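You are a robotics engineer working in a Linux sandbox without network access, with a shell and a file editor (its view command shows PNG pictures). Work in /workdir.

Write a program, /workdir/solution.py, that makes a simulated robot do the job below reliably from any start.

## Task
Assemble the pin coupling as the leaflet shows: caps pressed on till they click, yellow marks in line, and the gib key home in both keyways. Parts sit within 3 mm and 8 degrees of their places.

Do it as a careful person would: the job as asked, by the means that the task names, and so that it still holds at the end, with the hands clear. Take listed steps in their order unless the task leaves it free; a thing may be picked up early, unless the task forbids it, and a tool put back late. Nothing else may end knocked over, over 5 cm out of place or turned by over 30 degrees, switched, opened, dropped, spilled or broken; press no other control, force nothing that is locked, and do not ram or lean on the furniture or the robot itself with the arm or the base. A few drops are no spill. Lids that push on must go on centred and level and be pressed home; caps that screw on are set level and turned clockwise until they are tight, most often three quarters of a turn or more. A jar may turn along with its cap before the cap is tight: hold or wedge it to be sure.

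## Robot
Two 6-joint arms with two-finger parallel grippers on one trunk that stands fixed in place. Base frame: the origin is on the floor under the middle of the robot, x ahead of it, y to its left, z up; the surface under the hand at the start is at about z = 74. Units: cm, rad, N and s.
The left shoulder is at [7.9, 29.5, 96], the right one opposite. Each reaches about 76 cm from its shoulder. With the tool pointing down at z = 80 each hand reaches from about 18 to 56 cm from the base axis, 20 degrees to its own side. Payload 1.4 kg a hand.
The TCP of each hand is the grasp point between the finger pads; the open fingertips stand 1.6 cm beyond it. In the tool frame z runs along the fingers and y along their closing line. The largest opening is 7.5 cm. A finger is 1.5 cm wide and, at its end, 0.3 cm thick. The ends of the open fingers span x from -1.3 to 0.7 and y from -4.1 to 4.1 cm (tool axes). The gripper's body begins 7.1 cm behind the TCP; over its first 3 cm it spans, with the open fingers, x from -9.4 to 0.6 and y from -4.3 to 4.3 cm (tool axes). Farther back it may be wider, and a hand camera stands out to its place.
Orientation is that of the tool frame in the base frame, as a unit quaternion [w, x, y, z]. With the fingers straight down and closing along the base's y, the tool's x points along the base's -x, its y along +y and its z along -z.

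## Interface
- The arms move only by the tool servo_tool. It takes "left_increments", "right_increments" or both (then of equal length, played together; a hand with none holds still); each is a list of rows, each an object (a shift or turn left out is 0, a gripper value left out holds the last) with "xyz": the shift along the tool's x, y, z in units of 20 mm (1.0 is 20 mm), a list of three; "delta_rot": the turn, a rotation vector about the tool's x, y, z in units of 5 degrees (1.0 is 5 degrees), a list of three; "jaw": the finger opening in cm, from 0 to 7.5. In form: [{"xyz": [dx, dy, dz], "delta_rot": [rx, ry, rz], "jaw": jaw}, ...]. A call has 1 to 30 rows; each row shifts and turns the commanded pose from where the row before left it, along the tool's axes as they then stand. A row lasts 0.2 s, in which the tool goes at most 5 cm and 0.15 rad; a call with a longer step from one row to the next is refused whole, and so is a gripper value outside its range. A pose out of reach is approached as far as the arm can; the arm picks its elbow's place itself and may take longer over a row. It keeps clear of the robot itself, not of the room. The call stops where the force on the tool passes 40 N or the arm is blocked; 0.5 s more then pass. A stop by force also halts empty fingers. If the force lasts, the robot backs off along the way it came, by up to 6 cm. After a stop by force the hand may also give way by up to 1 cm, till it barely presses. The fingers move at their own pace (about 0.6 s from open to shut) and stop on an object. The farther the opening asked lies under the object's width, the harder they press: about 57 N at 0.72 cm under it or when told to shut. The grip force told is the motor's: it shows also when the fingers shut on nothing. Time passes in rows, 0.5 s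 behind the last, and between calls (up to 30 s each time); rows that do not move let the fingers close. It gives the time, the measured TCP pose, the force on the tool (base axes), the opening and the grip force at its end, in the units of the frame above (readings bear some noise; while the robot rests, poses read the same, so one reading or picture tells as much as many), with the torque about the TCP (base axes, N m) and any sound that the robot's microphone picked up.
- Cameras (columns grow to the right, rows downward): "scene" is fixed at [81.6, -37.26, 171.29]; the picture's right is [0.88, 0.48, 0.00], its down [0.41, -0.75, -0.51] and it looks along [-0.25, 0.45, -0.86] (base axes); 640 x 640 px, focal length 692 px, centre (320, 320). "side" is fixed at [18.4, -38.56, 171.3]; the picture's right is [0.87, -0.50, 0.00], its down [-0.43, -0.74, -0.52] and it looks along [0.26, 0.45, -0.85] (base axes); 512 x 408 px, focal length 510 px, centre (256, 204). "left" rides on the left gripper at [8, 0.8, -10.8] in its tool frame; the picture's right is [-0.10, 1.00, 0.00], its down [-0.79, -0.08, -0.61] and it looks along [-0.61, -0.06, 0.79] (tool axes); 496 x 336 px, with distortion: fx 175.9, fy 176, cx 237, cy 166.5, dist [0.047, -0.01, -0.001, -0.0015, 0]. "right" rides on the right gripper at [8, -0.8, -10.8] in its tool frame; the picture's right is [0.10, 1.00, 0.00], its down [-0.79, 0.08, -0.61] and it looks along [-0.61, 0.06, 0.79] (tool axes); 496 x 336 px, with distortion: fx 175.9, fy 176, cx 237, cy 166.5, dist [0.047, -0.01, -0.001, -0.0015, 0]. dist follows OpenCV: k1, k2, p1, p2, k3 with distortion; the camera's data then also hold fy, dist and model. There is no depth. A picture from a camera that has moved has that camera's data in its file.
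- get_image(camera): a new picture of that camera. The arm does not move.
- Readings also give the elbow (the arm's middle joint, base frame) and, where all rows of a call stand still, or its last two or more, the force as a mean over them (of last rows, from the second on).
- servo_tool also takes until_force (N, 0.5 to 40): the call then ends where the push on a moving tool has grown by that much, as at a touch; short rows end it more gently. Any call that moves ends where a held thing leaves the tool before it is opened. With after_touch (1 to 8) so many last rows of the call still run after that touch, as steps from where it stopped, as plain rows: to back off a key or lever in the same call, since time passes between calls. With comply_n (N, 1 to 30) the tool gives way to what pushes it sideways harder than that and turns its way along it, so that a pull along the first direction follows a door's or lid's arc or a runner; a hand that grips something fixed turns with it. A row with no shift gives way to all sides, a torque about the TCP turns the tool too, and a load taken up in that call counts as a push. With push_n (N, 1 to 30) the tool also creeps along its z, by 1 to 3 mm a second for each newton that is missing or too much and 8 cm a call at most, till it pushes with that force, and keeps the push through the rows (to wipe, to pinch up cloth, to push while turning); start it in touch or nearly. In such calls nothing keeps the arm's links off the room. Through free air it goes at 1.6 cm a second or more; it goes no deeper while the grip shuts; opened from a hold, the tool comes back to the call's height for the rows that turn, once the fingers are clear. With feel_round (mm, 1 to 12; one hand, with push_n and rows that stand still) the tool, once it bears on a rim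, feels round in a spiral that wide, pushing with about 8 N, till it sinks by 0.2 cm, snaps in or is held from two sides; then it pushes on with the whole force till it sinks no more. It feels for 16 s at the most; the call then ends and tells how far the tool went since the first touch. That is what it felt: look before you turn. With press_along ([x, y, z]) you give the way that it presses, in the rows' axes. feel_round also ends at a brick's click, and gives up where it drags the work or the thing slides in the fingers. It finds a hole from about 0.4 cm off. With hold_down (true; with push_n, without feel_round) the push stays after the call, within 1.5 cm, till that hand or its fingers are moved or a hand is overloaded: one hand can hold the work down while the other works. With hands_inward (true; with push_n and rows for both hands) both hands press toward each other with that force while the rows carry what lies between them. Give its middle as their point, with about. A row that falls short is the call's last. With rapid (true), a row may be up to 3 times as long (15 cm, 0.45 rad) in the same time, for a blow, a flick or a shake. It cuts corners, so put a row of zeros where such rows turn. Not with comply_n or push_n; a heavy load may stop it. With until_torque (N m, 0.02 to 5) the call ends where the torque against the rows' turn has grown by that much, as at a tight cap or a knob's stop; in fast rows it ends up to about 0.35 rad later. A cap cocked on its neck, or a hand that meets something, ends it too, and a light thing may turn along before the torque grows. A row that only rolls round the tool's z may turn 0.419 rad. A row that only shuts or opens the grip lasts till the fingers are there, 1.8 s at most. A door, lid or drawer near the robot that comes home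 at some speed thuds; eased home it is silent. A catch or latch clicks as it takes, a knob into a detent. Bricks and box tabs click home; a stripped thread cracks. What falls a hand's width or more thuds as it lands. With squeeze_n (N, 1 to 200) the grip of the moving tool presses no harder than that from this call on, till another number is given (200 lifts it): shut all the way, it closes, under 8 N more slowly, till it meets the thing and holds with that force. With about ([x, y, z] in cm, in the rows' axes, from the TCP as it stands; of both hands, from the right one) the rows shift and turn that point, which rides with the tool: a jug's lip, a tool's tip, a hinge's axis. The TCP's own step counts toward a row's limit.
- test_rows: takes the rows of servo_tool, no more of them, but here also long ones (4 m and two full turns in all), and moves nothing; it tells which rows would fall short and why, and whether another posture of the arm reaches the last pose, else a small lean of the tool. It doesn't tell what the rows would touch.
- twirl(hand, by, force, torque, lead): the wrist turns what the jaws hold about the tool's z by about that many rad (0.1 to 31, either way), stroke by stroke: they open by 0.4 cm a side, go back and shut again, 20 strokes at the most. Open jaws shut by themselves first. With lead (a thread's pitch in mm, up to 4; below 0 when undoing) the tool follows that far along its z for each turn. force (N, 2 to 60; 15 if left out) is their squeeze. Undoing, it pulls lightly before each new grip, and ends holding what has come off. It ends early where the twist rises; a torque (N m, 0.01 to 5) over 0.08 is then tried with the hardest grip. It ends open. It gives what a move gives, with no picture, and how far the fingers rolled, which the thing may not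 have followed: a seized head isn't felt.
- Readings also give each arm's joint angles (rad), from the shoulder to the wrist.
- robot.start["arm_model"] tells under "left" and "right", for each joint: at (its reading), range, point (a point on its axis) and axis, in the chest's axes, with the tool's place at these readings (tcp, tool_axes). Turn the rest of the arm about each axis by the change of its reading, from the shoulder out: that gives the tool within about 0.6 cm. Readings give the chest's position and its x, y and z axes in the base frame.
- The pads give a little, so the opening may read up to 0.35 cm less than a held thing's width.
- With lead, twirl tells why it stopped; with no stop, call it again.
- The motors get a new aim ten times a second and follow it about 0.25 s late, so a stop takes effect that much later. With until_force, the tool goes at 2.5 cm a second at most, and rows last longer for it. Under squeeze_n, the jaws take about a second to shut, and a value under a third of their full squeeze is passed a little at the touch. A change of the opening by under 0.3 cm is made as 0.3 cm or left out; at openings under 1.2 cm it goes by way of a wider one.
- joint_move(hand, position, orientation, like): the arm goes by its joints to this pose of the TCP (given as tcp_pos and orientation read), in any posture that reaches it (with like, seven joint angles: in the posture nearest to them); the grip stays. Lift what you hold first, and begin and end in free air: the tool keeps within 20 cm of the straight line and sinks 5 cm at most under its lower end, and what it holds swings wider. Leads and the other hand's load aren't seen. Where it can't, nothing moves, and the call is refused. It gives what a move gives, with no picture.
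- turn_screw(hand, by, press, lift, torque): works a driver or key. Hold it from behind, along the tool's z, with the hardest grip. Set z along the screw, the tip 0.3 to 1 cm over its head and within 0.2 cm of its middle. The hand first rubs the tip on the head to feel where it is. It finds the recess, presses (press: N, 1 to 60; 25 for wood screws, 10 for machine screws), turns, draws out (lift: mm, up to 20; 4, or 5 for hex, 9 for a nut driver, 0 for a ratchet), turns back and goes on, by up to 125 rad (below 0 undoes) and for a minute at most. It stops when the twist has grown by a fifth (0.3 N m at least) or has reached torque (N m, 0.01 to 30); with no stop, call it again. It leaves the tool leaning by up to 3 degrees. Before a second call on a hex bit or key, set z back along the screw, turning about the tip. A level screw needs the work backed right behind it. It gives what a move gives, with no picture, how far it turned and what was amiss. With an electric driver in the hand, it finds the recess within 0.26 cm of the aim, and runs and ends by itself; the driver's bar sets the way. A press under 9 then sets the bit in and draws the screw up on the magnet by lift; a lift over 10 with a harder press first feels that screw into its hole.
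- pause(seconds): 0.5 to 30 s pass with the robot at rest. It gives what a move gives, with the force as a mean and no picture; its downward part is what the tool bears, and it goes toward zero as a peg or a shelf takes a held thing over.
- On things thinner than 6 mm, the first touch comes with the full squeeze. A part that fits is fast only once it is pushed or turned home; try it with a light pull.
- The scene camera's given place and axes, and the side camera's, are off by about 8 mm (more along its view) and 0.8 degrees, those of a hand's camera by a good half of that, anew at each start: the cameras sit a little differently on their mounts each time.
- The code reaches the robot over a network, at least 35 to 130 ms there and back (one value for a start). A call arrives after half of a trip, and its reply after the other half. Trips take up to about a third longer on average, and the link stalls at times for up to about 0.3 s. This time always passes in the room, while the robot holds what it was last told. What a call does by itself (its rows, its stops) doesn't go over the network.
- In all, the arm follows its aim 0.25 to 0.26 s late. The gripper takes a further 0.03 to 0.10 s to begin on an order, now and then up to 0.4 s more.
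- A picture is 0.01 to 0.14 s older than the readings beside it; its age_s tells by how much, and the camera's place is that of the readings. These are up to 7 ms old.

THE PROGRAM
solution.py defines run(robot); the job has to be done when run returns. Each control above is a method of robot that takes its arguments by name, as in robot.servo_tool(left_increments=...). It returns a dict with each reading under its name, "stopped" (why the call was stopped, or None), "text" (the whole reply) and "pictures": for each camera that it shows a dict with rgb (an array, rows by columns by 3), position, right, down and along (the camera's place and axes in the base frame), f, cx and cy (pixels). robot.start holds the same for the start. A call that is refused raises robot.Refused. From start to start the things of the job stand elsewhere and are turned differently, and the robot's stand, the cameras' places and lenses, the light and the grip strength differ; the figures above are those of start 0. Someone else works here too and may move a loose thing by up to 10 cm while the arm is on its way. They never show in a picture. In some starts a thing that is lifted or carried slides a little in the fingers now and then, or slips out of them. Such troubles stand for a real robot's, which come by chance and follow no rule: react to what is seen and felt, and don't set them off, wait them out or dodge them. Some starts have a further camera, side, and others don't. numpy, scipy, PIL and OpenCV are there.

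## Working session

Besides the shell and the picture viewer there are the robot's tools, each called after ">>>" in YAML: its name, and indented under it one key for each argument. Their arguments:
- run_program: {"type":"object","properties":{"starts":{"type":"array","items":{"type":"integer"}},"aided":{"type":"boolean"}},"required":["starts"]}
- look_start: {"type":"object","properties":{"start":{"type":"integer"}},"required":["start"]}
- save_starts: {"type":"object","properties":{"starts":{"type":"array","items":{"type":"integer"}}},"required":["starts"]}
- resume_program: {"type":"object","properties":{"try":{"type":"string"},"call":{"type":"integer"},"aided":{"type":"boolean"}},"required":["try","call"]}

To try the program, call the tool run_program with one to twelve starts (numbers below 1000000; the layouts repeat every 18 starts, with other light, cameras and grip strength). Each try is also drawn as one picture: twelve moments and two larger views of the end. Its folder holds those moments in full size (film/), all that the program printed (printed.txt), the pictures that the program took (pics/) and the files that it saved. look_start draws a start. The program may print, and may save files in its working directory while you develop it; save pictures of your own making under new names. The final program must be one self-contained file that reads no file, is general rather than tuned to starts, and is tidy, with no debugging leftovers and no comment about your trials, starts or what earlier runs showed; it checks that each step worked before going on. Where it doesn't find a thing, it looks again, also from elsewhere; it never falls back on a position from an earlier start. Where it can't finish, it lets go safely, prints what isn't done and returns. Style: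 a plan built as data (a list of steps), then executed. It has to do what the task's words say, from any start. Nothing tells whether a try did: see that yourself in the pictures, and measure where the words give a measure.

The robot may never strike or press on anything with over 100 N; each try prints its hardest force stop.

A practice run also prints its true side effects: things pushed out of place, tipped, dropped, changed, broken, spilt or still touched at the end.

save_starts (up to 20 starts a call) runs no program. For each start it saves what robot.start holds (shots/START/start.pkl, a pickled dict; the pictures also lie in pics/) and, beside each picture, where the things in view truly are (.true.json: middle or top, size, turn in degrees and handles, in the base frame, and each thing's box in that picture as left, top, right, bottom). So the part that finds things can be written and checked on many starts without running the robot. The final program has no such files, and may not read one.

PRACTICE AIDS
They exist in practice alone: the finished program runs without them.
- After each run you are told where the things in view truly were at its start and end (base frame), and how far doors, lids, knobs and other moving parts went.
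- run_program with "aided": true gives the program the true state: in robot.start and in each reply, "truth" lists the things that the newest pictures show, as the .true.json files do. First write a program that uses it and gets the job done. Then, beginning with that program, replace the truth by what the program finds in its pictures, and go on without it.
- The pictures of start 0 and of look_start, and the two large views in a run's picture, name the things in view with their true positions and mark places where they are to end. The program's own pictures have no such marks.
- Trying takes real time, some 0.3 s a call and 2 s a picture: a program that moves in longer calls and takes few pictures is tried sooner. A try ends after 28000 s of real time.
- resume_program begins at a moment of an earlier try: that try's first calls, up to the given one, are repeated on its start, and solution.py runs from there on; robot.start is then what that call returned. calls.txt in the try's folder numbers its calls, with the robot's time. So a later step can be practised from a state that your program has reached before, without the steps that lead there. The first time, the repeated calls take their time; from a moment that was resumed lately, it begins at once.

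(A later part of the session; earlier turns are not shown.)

View /workdir/v/a.png

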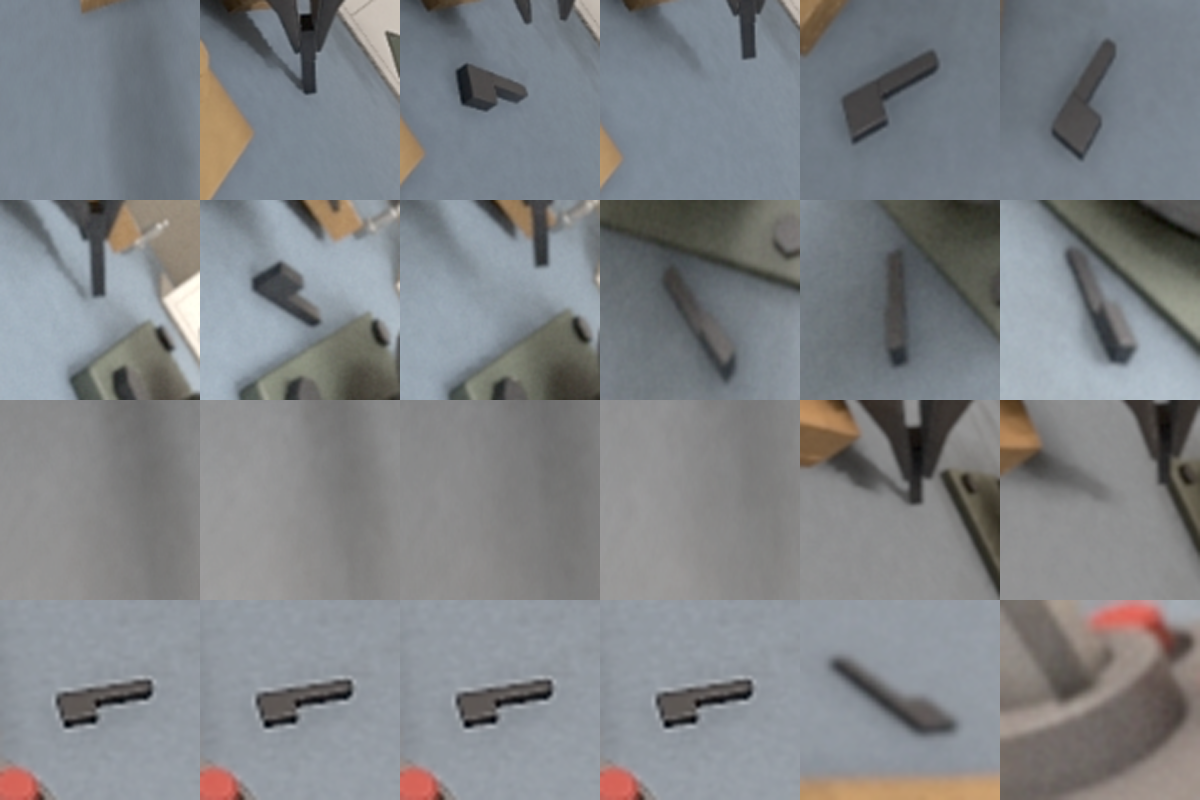

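```bash
cd /workdir && wc -l p/*.py && cat p/40_parts.py p/50_view.py
```

```text
    20 p/00_head.py
   101 p/10_geo.py
    73 p/20_kin.py
   198 p/30_shape.py
   199 p/40_parts.py
   249 p/50_view.py
   227 p/60_belief.py
   145 p/70_scene.py
   443 p/72_search.py
   127 p/74_room.py
   227 p/76_grips.py
   150 p/80_motion.py
   178 p/84_lookout.py
   324 p/88_work.py
    55 p/90_plan.py
  2716 total


# ---------------------------------------------------------------- the things of the job
# Each has z along its axis and its origin under its foot. Marks lie toward +x, keyways toward +y.

TABLE = 74.0
PLATE_TOP, FLANGE_TOP, HUB_TOP = 0.8, 5.2, 3.4
PIN_PLACES = [(3.4 * math.cos(a), 3.4 * math.sin(a)) for a in np.radians([45, 135, 225, 315])]
RACK_PITCH = (-7.2, -2.4, 2.4, 7.2)


def marked(shape, start, z):
    return shape.path((4.8, 0.3, z), (start, 0.3, z), (start, -0.3, z), (4.8, -0.3, z))


def lower_half():
    holes = [Drum(0.53, FLANGE_TOP - 1.6, 9, at) for at in PIN_PLACES] + [Drum(1.03, FLANGE_TOP - 1, 9)]
    shape = Shape(Drum(3, PLATE_TOP, FLANGE_TOP - 1)).box((-6, 6), (-6, 6), (0, PLATE_TOP))
    shape.drum(4.9, FLANGE_TOP - 1.8, FLANGE_TOP, (0, 0.03), holes=holes).mouth(1.0, FLANGE_TOP, bevel=0.06)
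    for at in PIN_PLACES:
        shape.mouth(0.5, FLANGE_TOP, at, bevel=0.06)
        shape.solids.append(Drum(0.7, PLATE_TOP, PLATE_TOP + 0.5, 4.8 * np.sign(at)))
    return marked(shape, 3.52, FLANGE_TOP)


def upper_half():
    shape = Shape().drum(4.9, 0, 1.4, (0.05, 0.05), holes=[Drum(1.15, -1, 3, at) for at in PIN_PLACES])
    shape.drum(1.9, 1.4, HUB_TOP, (0, 0.05), holes=[Drum(1.02, 1, 4), block((-0.33, 0.33), (0, 1.36), (1, 4))])
    for at in PIN_PLACES:
        shape.mouth(1.15, 1.4, at).mouth(1.15, 0, at, up=-1)
    shape.mouth(1.02, HUB_TOP, notch=0.36)
    shape.path((0.34, 1.02, HUB_TOP), (0.34, 1.36, HUB_TOP), (-0.34, 1.36, HUB_TOP), (-0.34, 1.02, HUB_TOP))
    return marked(shape, 3.0, 1.4)


def shaft():
    shape = Shape().drum(1.0, 0, 6.2, (0.08, 0.08), holes=[block((-0.33, 0.33), (0.68, 2), (-1, 7))], notch=0.33)
    return with_keyway(shape)


def with_keyway(shape):
    return shape.path((0.33, 0.94, 0), (0.33, 0.94, 6.2), (0.33, 0.68, 6.2),
                      (-0.33, 0.68, 6.2), (-0.33, 0.94, 6.2), (-0.33, 0.94, 0))


def gib_key():
    shape = Shape(block((-0.3, 0.3), (-0.3, 0.3), (0, 2.6)), block((-0.3, 0.3), (-0.3, 1.1), (2.5, 3.9)),
                  contrast=0.85, inner=0.25)
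    profile = [(-0.3, 0), (0.3, 0), (0.3, 2.5), (1.1, 2.5), (1.1, 3.9), (-0.3, 3.9), (-0.3, 0)]
    for x in (-0.3, 0.3):
        shape.path(*[(x, y, z) for y, z in profile])
    for y, z in profile[1:]:
        shape.path((-0.3, y, z), (0.3, y, z))
    return shape


def pin():
    shape = Shape(contrast=0.78).drum(0.5, 0, 1.35, (0.12, 0)).drum(0.8, 1.35, 1.8, (0.03, 0.04))
    return shape.drum(0.5, 1.8, 3.8, (0, 0.04)).drum(0.3, 3.8, 4.5, (0, 0.04))


def centring_piece():
    return Shape().drum(1.0, 0, 0.6, (0.1, 0)).drum(1.6, 0.6, 1.6, (0.05, 0.05)).drum(1.0, 1.6, 2.2, (0, 0.1))


def ring(height, bore, bevel, fuzz):
    shape = Shape(fuzz=fuzz).drum(1.1, 0, height, (bevel, bevel), holes=[Drum(bore, -1, 3)])
    return shape.mouth(bore, height).mouth(bore, 0, up=-1)


def cap():
    return Shape().drum(0.79, 0, 1.1, (0.05, 0.1)).mouth(0.33, 0, up=-1)


def rack(length, width, height, holes=(), pegs=()):
    shape = Shape().box((-length / 2, length / 2), (-width / 2, width / 2), (0, height))
    for x, r in holes:
        shape.mouth(r, height, (x, 0), bevel=0)
    shape.solids += [Drum(0.78, height, 2.0, (x, 0)) for x in pegs]
    return shape


def leaflet():
    panel = [(0, -21.2, 0), (0, 21.2, 0), (15.5, 21.2, 26.1), (15.5, -21.2, 26.1)]
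    return Shape(Hull(panel + [(19.3, -21.2, 0), (19.3, 21.2, 0)])).path(*panel, panel[0])


@dataclass(eq=False)
class Hold:
    """A way to have a part between the pads."""
    width: float
    pinch: tuple             # the point between the pads
    rise: float              # how high that is over the fingertips
    headings: tuple = (0,)   # of the fingers, in degrees, when the part stands
    lying: bool = True       # it also serves when the part doesn't
    cost: float = 0.0
    endwise: bool = False    # the pads are on its two ends


@dataclass(eq=False)
class Kind:
    name: str
    shape: Shape
    colour: str
    count: int = 1
    rests: tuple = (0,)      # the tilts, in degrees, at which it can rest on a table
    keyed: bool = False      # its turn about its own axis matters
    two_way: bool = False    # either end may be up
    squat: bool = False      # let go of at a slant, it comes to stand
    mark: tuple = None       # where its yellow mark is
    ends: tuple = ()         # z and the way that it faces for ends that differ by a dark hole alone, and which has it
    sockets: tuple = ()      # x, z, depth, and by how many degrees each thing that can stand there leans
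    holds: tuple = ()
    squeeze: float = 200
    give: float = 0.37       # by how much the fingers may shut under its width
    mass: float = 0.0
    wobble: float = 0.3      # by how many degrees it can lean in its seat
    also: tuple = ()         # other colours that show on it

    @property
    def shows(self):
        return self.colour, *self.also


BASE = Kind("lower half", lower_half(), "grey", keyed=True, mark=(4.2, 0, FLANGE_TOP), also=("dark",))
LEAFLET = Kind("leaflet", leaflet(), "grey", keyed=True, also=("dark", "red", "tan", "yellow"))
PIN_RACK = Kind("pin rack", rack(19.0, 4.6, 2.0, [(x, 0.54) for x in RACK_PITCH]), "tan", keyed=True,
                sockets=tuple((x, 0.6, 1.4, {"pin": 0, "gib key": 18}) for x in RACK_PITCH))
WASHER_RACK = Kind("washer rack", rack(18.8, 4.4, 1.17, pegs=RACK_PITCH), "tan", keyed=True,
                   sockets=tuple((x, 2.0, 0.5, {"washer": 0}) for x in RACK_PITCH))
KEY_RACK = Kind("key rack", rack(19.0, 5.0, 2.0, [(-6.4, 1.04), (0, 1.04), (6.4, 0.46)]), "tan", keyed=True,
                sockets=((6.4, 0.6, 1.4, {"gib key": 0}),))
CENTRING = Kind("centring piece", centring_piece(), "tan", rests=(0, 43, 90), two_way=True,
                holds=(Hold(3.2, (0, 0, 1.33), 0.38), Hold(2.0, (0, 0, 1.98), 0.25, cost=3.0)))
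PIN = Kind("pin", pin(), "grey", 4, rests=(0, 98.5), wobble=1.2,
           holds=(Hold(1.0, (0, 0, 2.8), 0.65), Hold(1.0, (0, 0, 3.35), 0.5, cost=1.5),
                  Hold(1.0, (0, 0, 0.6), 0.5, (), cost=3.0), Hold(4.5, (0, 0, 2.25), 0.5, (), cost=5.0, endwise=True)))
WASHER = Kind("washer", ring(0.4, 0.53, 0.04, 0.15), "yellow", 4, two_way=True, also=("tan",),
              holds=(Hold(2.2, (0, 0, 0.2), 0.45), Hold(2.2, (0, 0, 0.3), 0.16, cost=2.0)))
BUFFER = Kind("buffer", ring(1.6, 0.51, 0.14, 0.5), "dark", 4, rests=(0, 90), two_way=True, squat=True,
              holds=(Hold(2.2, (0, 0, 0.9), 0.55), Hold(1.6, (0, 0, 0.8), 0.7, (), cost=3.0, endwise=True)), squeeze=40, give=0.7)
CAP = Kind("cap", cap(), "red", 4, rests=(0, 90, 180), squat=True, ends=((0, -1, True), (1.1, 1, False)),
           holds=(Hold(1.6, (0, 0, 0.65), 0.42), Hold(1.1, (0, 0, 0.55), 0.6, (), cost=3.0, endwise=True)), squeeze=35)
UPPER = Kind("upper half", upper_half(), "grey", keyed=True, mark=(3.9, 0, 1.4), mass=0.6, also=("dark", "tan", "yellow"),
             holds=(Hold(3.8, (0, 0, 2.4), 0.65, tuple(range(0, 360, 15))),))
SHAFT = Kind("shaft", shaft(), "grey", rests=(0, 90), keyed=True, two_way=True, mass=0.15,
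             holds=(Hold(2.0, (0, 0, 4.6), 0.7, tuple(a for a in range(0, 360, 15) if 20 < a % 180 < 160)),
                    Hold(2.0, (0, 0, 3.1), 0.7, (), cost=2.0), Hold(6.2, (0, 0, 3.1), 0.7, (), cost=4.0, endwise=True)))
KEY = Kind("gib key", gib_key(), "dark", rests=(90, -90), keyed=True,
           holds=(Hold(0.6, (0, 0.95, 3.3), 0.5, (90, 270), False), Hold(0.6, (0, 0.4, 3.3), 0.55, (90, 270), False),
                  Hold(1.4, (0, 0.4, 3.2), 0.4, (), cost=0.5), Hold(0.6, (0, 0, 1.2), 0.4, (), cost=3.0),
                  Hold(3.9, (0, 0, 1.95), 0.4, (), cost=4.0, endwise=True)))
KEYWAY, PLAIN_SHAFT = with_keyway(Shape(*SHAFT.shape.solids)), Shape().drum(1.0, 0, 6.2, (0.08, 0.08))
RACKS = (PIN_RACK, WASHER_RACK, KEY_RACK)
FIXTURES = (BASE, *RACKS)
PARTS = (UPPER, SHAFT, CENTRING, PIN, BUFFER, CAP, WASHER, KEY)


# ---------------------------------------------------------------- the gripper, in the tool frame

PAD_NEAR, PAD_FAR, PAD_END, PAD_FLARE = 0.65, -0.45, 1.6, 0.92
FINGER = ((PAD_END, -0.03, 0.28), (-1.11, 0.1, 0.77), (-4.9, 0.28, 2.35), (-7.1, 0.28, 2.35))  # z, inner y, outer y
HAND_BODY = (block((-9.4, 0.6), (-4.3, 4.3), (-10.8, -6.6)), block((-8.2, -0.6), (-3.8, 3.8), (-21, -10.8)))
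HAND_CAMERA = (block((-1, 8), (-1.4, 1.4), (-12.6, -11.2)),
               Hull([(x, y, z) for y in (-2.4, 2.4) for x, z in ((8.4, -10.2), (10, -12), (8.4, -13.4), (6.8, -11.6))]))


def pad_far_edge(z):
    return PAD_FAR - PAD_FLARE * (PAD_END - z)


def finger_solids(sign, width):
    def section(z, inner, outer):
        return [(x, sign * (width / 2 + y), z) for x in (PAD_NEAR, pad_far_edge(z)) for y in (inner, outer)]
    return [Hull(section(*a) + section(*b)) for a, b in zip(FINGER, FINGER[1:])]


@lru_cache(maxsize=200)
def gripper(width):
    """Fingers and body at an opening, with the finger edges that the hand's own camera sees."""
    shape = Shape(*finger_solids(1, width), *finger_solids(-1, width), *HAND_BODY, slack=0.05)
    for sign in (1, -1):
        shape.path(*[(PAD_NEAR, sign * (width / 2 + y), z) for z, y in [(PAD_END, 0.05)] + [(f[0], f[2]) for f in FINGER[:3]]])
        shape.path(*[(pad_far_edge(z), sign * (width / 2 + y), z) for z, y, _ in FINGER[:2]])
    return shape


@lru_cache(maxsize=1)
def hand_skin():
    """Points on the shut hand: each with the side that it moves to on opening and the room that it needs."""
    rows = []
    for sign in (1, -1):
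        for solid, step in zip(finger_solids(sign, 0), (0.3, 0.6, 0.9)):
            p = skin_of(solid, step)
            rows.append(np.c_[p, np.full(len(p), sign), 0.12 + 0.06 * (PAD_END - p[:, 2])])
    for solid, step in zip(HAND_BODY + HAND_CAMERA, (1.0, 2.0, 0.8, 0.8)):
        p = skin_of(solid, step)
        rows.append(np.c_[p, np.zeros(len(p)), np.full(len(p), 0.7)])
    return np.vstack(rows)


# ---------------------------------------------------------------- pictures

EDGE_NOISE = 0.35   # pixels
ONE = 4000          # in a packed image


def packed(image):
    """An image in fixed point, to save memory."""
    return np.rint(np.clip(image, -8, 8) * np.float32(ONE)).astype(np.int16)


@dataclass
class Outline:
    points: np.ndarray    # in the shape's frame
    uv: np.ndarray
    normals: np.ndarray
    weights: np.ndarray
    share: float          # how much of it is in view

    def thinned(self, most):
        some = np.linspace(0, len(self.uv) - 1, min(most, len(self.uv))).astype(int)
        return Outline(self.points[some], self.uv[some], self.normals[some], self.weights[some], self.share)


@dataclass
class Fit:
    T: np.ndarray
    seen: np.ndarray      # the pose in the camera's frame that suits the picture best; it may be off along the line of sight
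    H: np.ndarray         # what the picture tells of a twist from the expected pose: H twist = g
    g: np.ndarray
    rate: float           # how well the edges agree
    surprise: float       # the squared distance from the expected pose, in deviations
    loose: bool           # whether it had to be sought over more than a few pixels


class View:
    """One picture and the frame of its camera."""

    def __init__(self, picture, frame):
        self.rgb, self.frame = picture["rgb"], frame
        self.size = np.array(self.rgb.shape[1::-1])
        self.f = np.array([picture["f"], picture.get("fy", picture["f"])])
        self.c = np.array([picture["cx"], picture["cy"]]) - 0.5
        self.dist = np.array(picture.get("dist", np.zeros(5)), float)
        self.table_colour, self.fields, self.robot, self.seen = None, {}, [], {}

    @property
    def eye(self):
        return self.frame.T[:3, 3]

    def robot_shapes(self):
        return [(shape, self.frame.T @ at) for shape, at in self.robot]

    def depth(self, points):
        return (points - self.eye) @ self.frame.T[:3, 2]

    def pixels(self, points):
        """Where points of the base frame show; those behind or far beside the camera go outside the picture."""
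        q = (points - self.eye) @ self.frame.T[:3, :3]
        depth = np.maximum(np.maximum(q[..., 2], 1e-6), np.hypot(q[..., 0], q[..., 1]) / 2.2)
        x, y = q[..., 0] / depth, q[..., 1] / depth
        r2 = x * x + y * y
        k1, k2, p1, p2, k3 = self.dist
        g = 1 + r2 * (k1 + r2 * (k2 + r2 * k3))
        return np.stack([x * g + 2 * p1 * x * y + p2 * (r2 + 2 * x * x),
                         y * g + 2 * p2 * x * y + p1 * (r2 + 2 * y * y)], -1) * self.f + self.c

    def on_plane(self, uv, z):
        K = np.array([[self.f[0], 0, self.c[0]], [0, self.f[1], self.c[1]], [0, 0, 1]])
        flat = cv2.undistortPoints(np.array(uv, float).reshape(-1, 1, 2), K, self.dist).reshape(-1, 2)
        rays = np.c_[flat, np.ones(len(flat))] @ self.frame.T[:3, :3].T
        return self.eye + rays * ((z - self.eye[2]) / np.minimum(rays[:, 2], -1e-3))[:, None]

    def scale(self, point):
        """Pixels to a centimetre at that point."""
        return self.f[0] / max(self.depth(point), 0.7 * norm(point - self.eye), 1.0)

    def shows(self, uv, margin=2):
        u, v = uv[..., 0], uv[..., 1]
        return (u >= margin) & (v >= margin) & (u < self.size[0] - margin - 1) & (v < self.size[1] - margin - 1)

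    @staticmethod
    def read(image, uv, how=cv2.INTER_LINEAR, border=cv2.BORDER_REPLICATE):
        """The values of a packed image between its pixels."""
        grid = np.asarray(uv, np.float32).reshape(-1, uv.shape[-2], 2)
        return cv2.remap(image, grid, None, how, borderMode=border).reshape(*uv.shape[:-1], *image.shape[2:]) / np.float32(ONE)

    def paint(self, placed, grow=0):
        """The mask of some shapes at their poses, grown by some pixels."""
        mask = np.zeros(self.rgb.shape[:2], np.uint8)
        for shape, T in placed:
            for solid in shape.solids:
                corners = carry(T, solid.corners)
                if (self.depth(corners) > 0.3).sum() > 2:
                    uv = np.round(self.pixels(corners[self.depth(corners) > 0.3]) * 8).astype(np.int32)
                    cv2.fillConvexPoly(mask, cv2.convexHull(uv), 1, shift=3)
        return cv2.dilate(mask, cv2.getStructuringElement(cv2.MORPH_ELLIPSE, (2 * grow + 1,) * 2)) > 0

    def balance(self, covered, known):
        """Takes the table's colour as the measure of all others; known is what it was in the last picture."""
        uv = np.mgrid[4:self.size[0]:8, 4:self.size[1]:8].reshape(2, -1).T
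        p = self.on_plane(uv, TABLE)
        uv = uv[(abs(p[:, 0] - 52) < 22) & (abs(p[:, 1]) < 52) & ~covered[uv[:, 1], uv[:, 0]]]
        self.table_colour = self.rgb.mean((0, 1)) if known is None else known
        if len(uv) > 40:
            colours = cv2.blur(self.rgb.astype(np.float32), (5, 5))[uv[:, 1], uv[:, 0]] + 1
            blue = colours[:, 2] / colours[:, 0]
            found = np.median(colours[blue > 0.93 * np.percentile(blue, 85)], axis=0)
            if known is None or found[2] / found[0] > 0.93 * known[2] / known[0]:
                self.table_colour = found

    def balanced(self):
        """The picture in shares of the table's colour."""
        return self.rgb / self.table_colour.astype(np.float32)

    @cached_property
    def tones(self):
        """Brightness and two hue channels, in which shadows on the table hardly show."""
        r, g, b = np.moveaxis(self.balanced(), -1, 0)
        return packed(np.dstack([(r + g + b) / 3, 0.8 * (2 * r - g - b), 0.8 * (g - b)]))

    @cached_property
    def colours(self):
        """For each colour's name, how surely each pixel has it; "any" is all that is not the table.
        "warmth" tells how much less blue than the table it is."""
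        r, g, b = np.moveaxis(np.log(cv2.GaussianBlur(self.balanced(), (0, 0), 0.8) + 0.073), -1, 0)
        shade, hue = 0.07 - (r + g + b) / 3, (g - b) / np.maximum(r - b, 0.3)
        glare = (self.rgb[..., 0] > 250) * ramp(self.rgb[..., 0].astype(np.float32) - self.rgb[..., 2], 20, 40)
        vivid = np.maximum(ramp(r - b, 0.42, 0.62), glare)
        red = vivid * ramp(r - g - 0.6 * (r - b), 0.0, 0.12)
        dark = (1 - vivid) * ramp(shade, 0.55, 0.85)
        other = np.maximum(ramp(2 * r - g - b, 0.09, 0.19), ramp(shade, 0.9, 1.2))
        maps = {"warmth": 2 * r - g - b, "any": other, "red": red, "tan": vivid - red, "dark": dark * other,
                "yellow": vivid * ramp(hue, 0.61, 0.645), "grey": other * (1 - vivid) * ramp(shade, 1.2, 0.9)}
        return {name: packed(image) for name, image in maps.items()}

    def field(self, blur):
        """Edge strength (0 to 1) times the cosine and sine of twice the edge normal's angle."""
        if blur not in self.fields:
            if blur:
                self.fields[blur] = packed(cv2.GaussianBlur(self.field(0) / np.float32(ONE), (0, 0), blur) * math.sqrt(1 + 0.5 * blur ** 2))
            else:
                soft = cv2.GaussianBlur(self.tones / np.float32(ONE), (0, 0), 0.7)
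                gx, gy = (cv2.Sobel(soft, -1, i, 1 - i) / (8 * soft[..., :1] + 2.2) for i in (1, 0))
                a, b = (gx * gx - gy * gy).sum(2), 2 * (gx * gy).sum(2)
                power = (gx * gx + gy * gy).sum(2)
                self.fields[0] = packed(np.dstack([a, b]) / (power + 0.017 ** 2 + 3 * np.median(power))[..., None])
        return self.fields[blur]

    def sees(self, points, blockers):
        seen = self.shows(self.pixels(points))
        for shape, T in blockers if seen.any() else ():
            back = inv(T)
            seen[seen] = ~shape.hides(carry(back, points[seen]), carry(back, self.eye), shape.slack)
        return seen

    def before(self, shape, T, placed):
        """Those of the placed shapes that may stand in the way of a shape at T."""
        middle = carry(T, shape.middle)
        return [(other, where) for other, where in placed if other.may_hide(where, self.eye, middle, shape.radius + 0.5)]

    def shown(self, fit):
        return self.frame.T @ fit.seen

    def outline(self, shape, T, blockers, spacing=1.5, shown=None):
        """The edges in view of a shape at T, in the pixels that they have at the pose shown."""
        step = max(spacing / self.scale(T[:3, 3]), 0.06)
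        points, tangents, weights = shape.edges(carry(inv(T), self.eye), step)
        seen = self.sees(carry(T, points), blockers)
        uv, ahead = self.pixels(carry(T if shown is None else shown, [points[seen], points[seen] + 0.01 * tangents[seen]]))
        return Outline(points[seen], uv, unit(ahead - uv)[:, ::-1] * (-1, 1), weights[seen], seen.sum() / max(len(seen), 1))

    def support(self, line, uv=None, blur=0):
        """How well the picture's edges follow an outline at each of its points: about 1 at best, 0 by chance."""
        field = self.read(self.field(blur), line.uv if uv is None else uv, border=cv2.BORDER_CONSTANT)
        x, y = line.normals.T.astype(np.float32)
        return field[..., 0] * (x * x - y * y) + field[..., 1] * (2 * x * y)

    def agreement(self, line, uv=None, blur=0):
        return self.support(line, uv, blur) @ line.weights / max(line.weights.sum(), 1.0)

    def nearest_edges(self, line, reach):
        """The distance along each normal to the likeliest edge, and that edge's contrast."""
        s = np.arange(-reach - 1, reach + 1.01, 0.25)
        across = line.uv[:, None] + s[None, :, None] * line.normals[:, None]
        beside = (line.normals[:, ::-1] * (1, -1))[:, None]
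        profile = self.read(self.tones, np.stack([across + k * beside for k in (-0.8, 0, 0.8)]), cv2.INTER_CUBIC).mean(0)
        g, s = norm(profile[:, 4:] - profile[:, :-4], axis=2), s[2:-2]
        peak = (g[:, 1:-1] >= g[:, :-2]) & (g[:, 1:-1] >= g[:, 2:])
        merit = peak * g[:, 1:-1] ** 0.4 * np.exp(-0.5 * (s[1:-1] / reach) ** 2)
        i, k = merit.argmax(1) + 1, np.arange(len(g))
        a, b, c = g[k, i - 1], g[k, i], g[k, i + 1]
        return s[i] + np.clip(0.125 * (a - c) / np.minimum(a - 2 * b + c, -1e-8), -0.25, 0.25), b * (merit.max(1) > 0)

    def flow(self, T, points):
        """How the pixels of points in the frame T move with a twist of that frame: points by 2 by 6."""
        uv = self.pixels(carry(T, points + 0.01 * np.eye(4, 3)[:, None]))
        shift = np.moveaxis(uv[:3] - uv[3], 0, -1) / 0.01
        return np.concatenate([shift, np.cross(points[:, None], shift)], -1)

    def pull(self, T, line, reach):
        """The normal equations, in a twist of T, that draw an outline onto the picture's edges."""
        off, contrast = self.nearest_edges(line, reach)
        J = np.einsum("nk,nkj->nj", line.normals, self.flow(T, line.points))
        w = line.weights * np.minimum(contrast / 0.09, 1) ** 2 / (1 + (off / (0.4 * reach)) ** 2)
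        w *= 2 / math.sqrt(len(w)) / EDGE_NOISE ** 2
        return J.T @ (J * w[:, None]), J.T @ (w * off)

    def sweep(self, T, line, spread):
        """The best place for an outline among those that spread allows, and its agreement there."""
        line, centre = line.thinned(70), line.points.mean(0)
        flow = self.flow(T, np.vstack([centre, line.points]))
        doubt = flow[0] @ spread @ flow[0].T + 0.2 * np.eye(2)
        reach = math.sqrt(np.linalg.eigvalsh(doubt)[1])
        blur = 1.0 if reach < 4 else 2.0
        offsets = disc(min(round(3.5 * reach), 40), blur)
        far = (offsets @ np.linalg.inv(doubt) * offsets).sum(1)
        twists, far = offsets[far < 12.5] @ np.linalg.solve(doubt, flow[0] @ spread), far[far < 12.5]
        moves = twists.astype(np.float32) @ flow[1:].reshape(-1, 6).T.astype(np.float32)
        scores = self.agreement(line, line.uv.astype(np.float32) + moves.reshape(len(far), -1, 2), blur) - 0.01 * far
        return T @ twist(twists[scores.argmax()]), scores.max()

    def fit(self, shape, T, spread, blockers):
        """Fits a shape that is expected at T, with spread as the covariance in its frame."""
        line = self.outline(shape, T, blockers, 2.5)
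        if len(line.uv) < 8:
            return None
        ray = line.points.mean(0) - carry(inv(T), self.eye)
        ray = np.r_[ray, 0, 0, 0] * shape.fuzz / max(norm(line.uv.std(0)), 1.0)
        blind = np.outer(ray, ray)
        expected, spread = spread, spread + blind + spread_of(*[0.01] * 3, *[0.1] * 3)
        now, prior = self.sweep(T, line, spread)[0], np.linalg.inv(spread)
        flow = self.flow(T, line.points)
        loose = np.einsum("nki,ij,nkj->n", flow, spread, flow).max() > 2.5 ** 2
        best = twist_of(inv(T) @ now)
        for reach in (4, 3, 2.5, 1.8, 1.2, 1.2, 0) if loose else (2, 1.4, 1.2, 0):
            now, truly = T @ twist(best), T @ twist(expected @ prior @ best)
            line = self.outline(shape, truly, blockers, shown=now)
            if len(line.uv) < 8:
                return None
            if reach:
                H, g = self.pull(now, line, reach)
                g = g + H @ best
                best = np.linalg.solve(H + prior, g)
        soften = np.linalg.inv(np.eye(6) + H @ blind)
        return Fit(truly, inv(self.frame.T) @ now, soften @ H, soften @ g,
                   self.agreement(line) / shape.contrast, best @ prior @ best, loose)
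```

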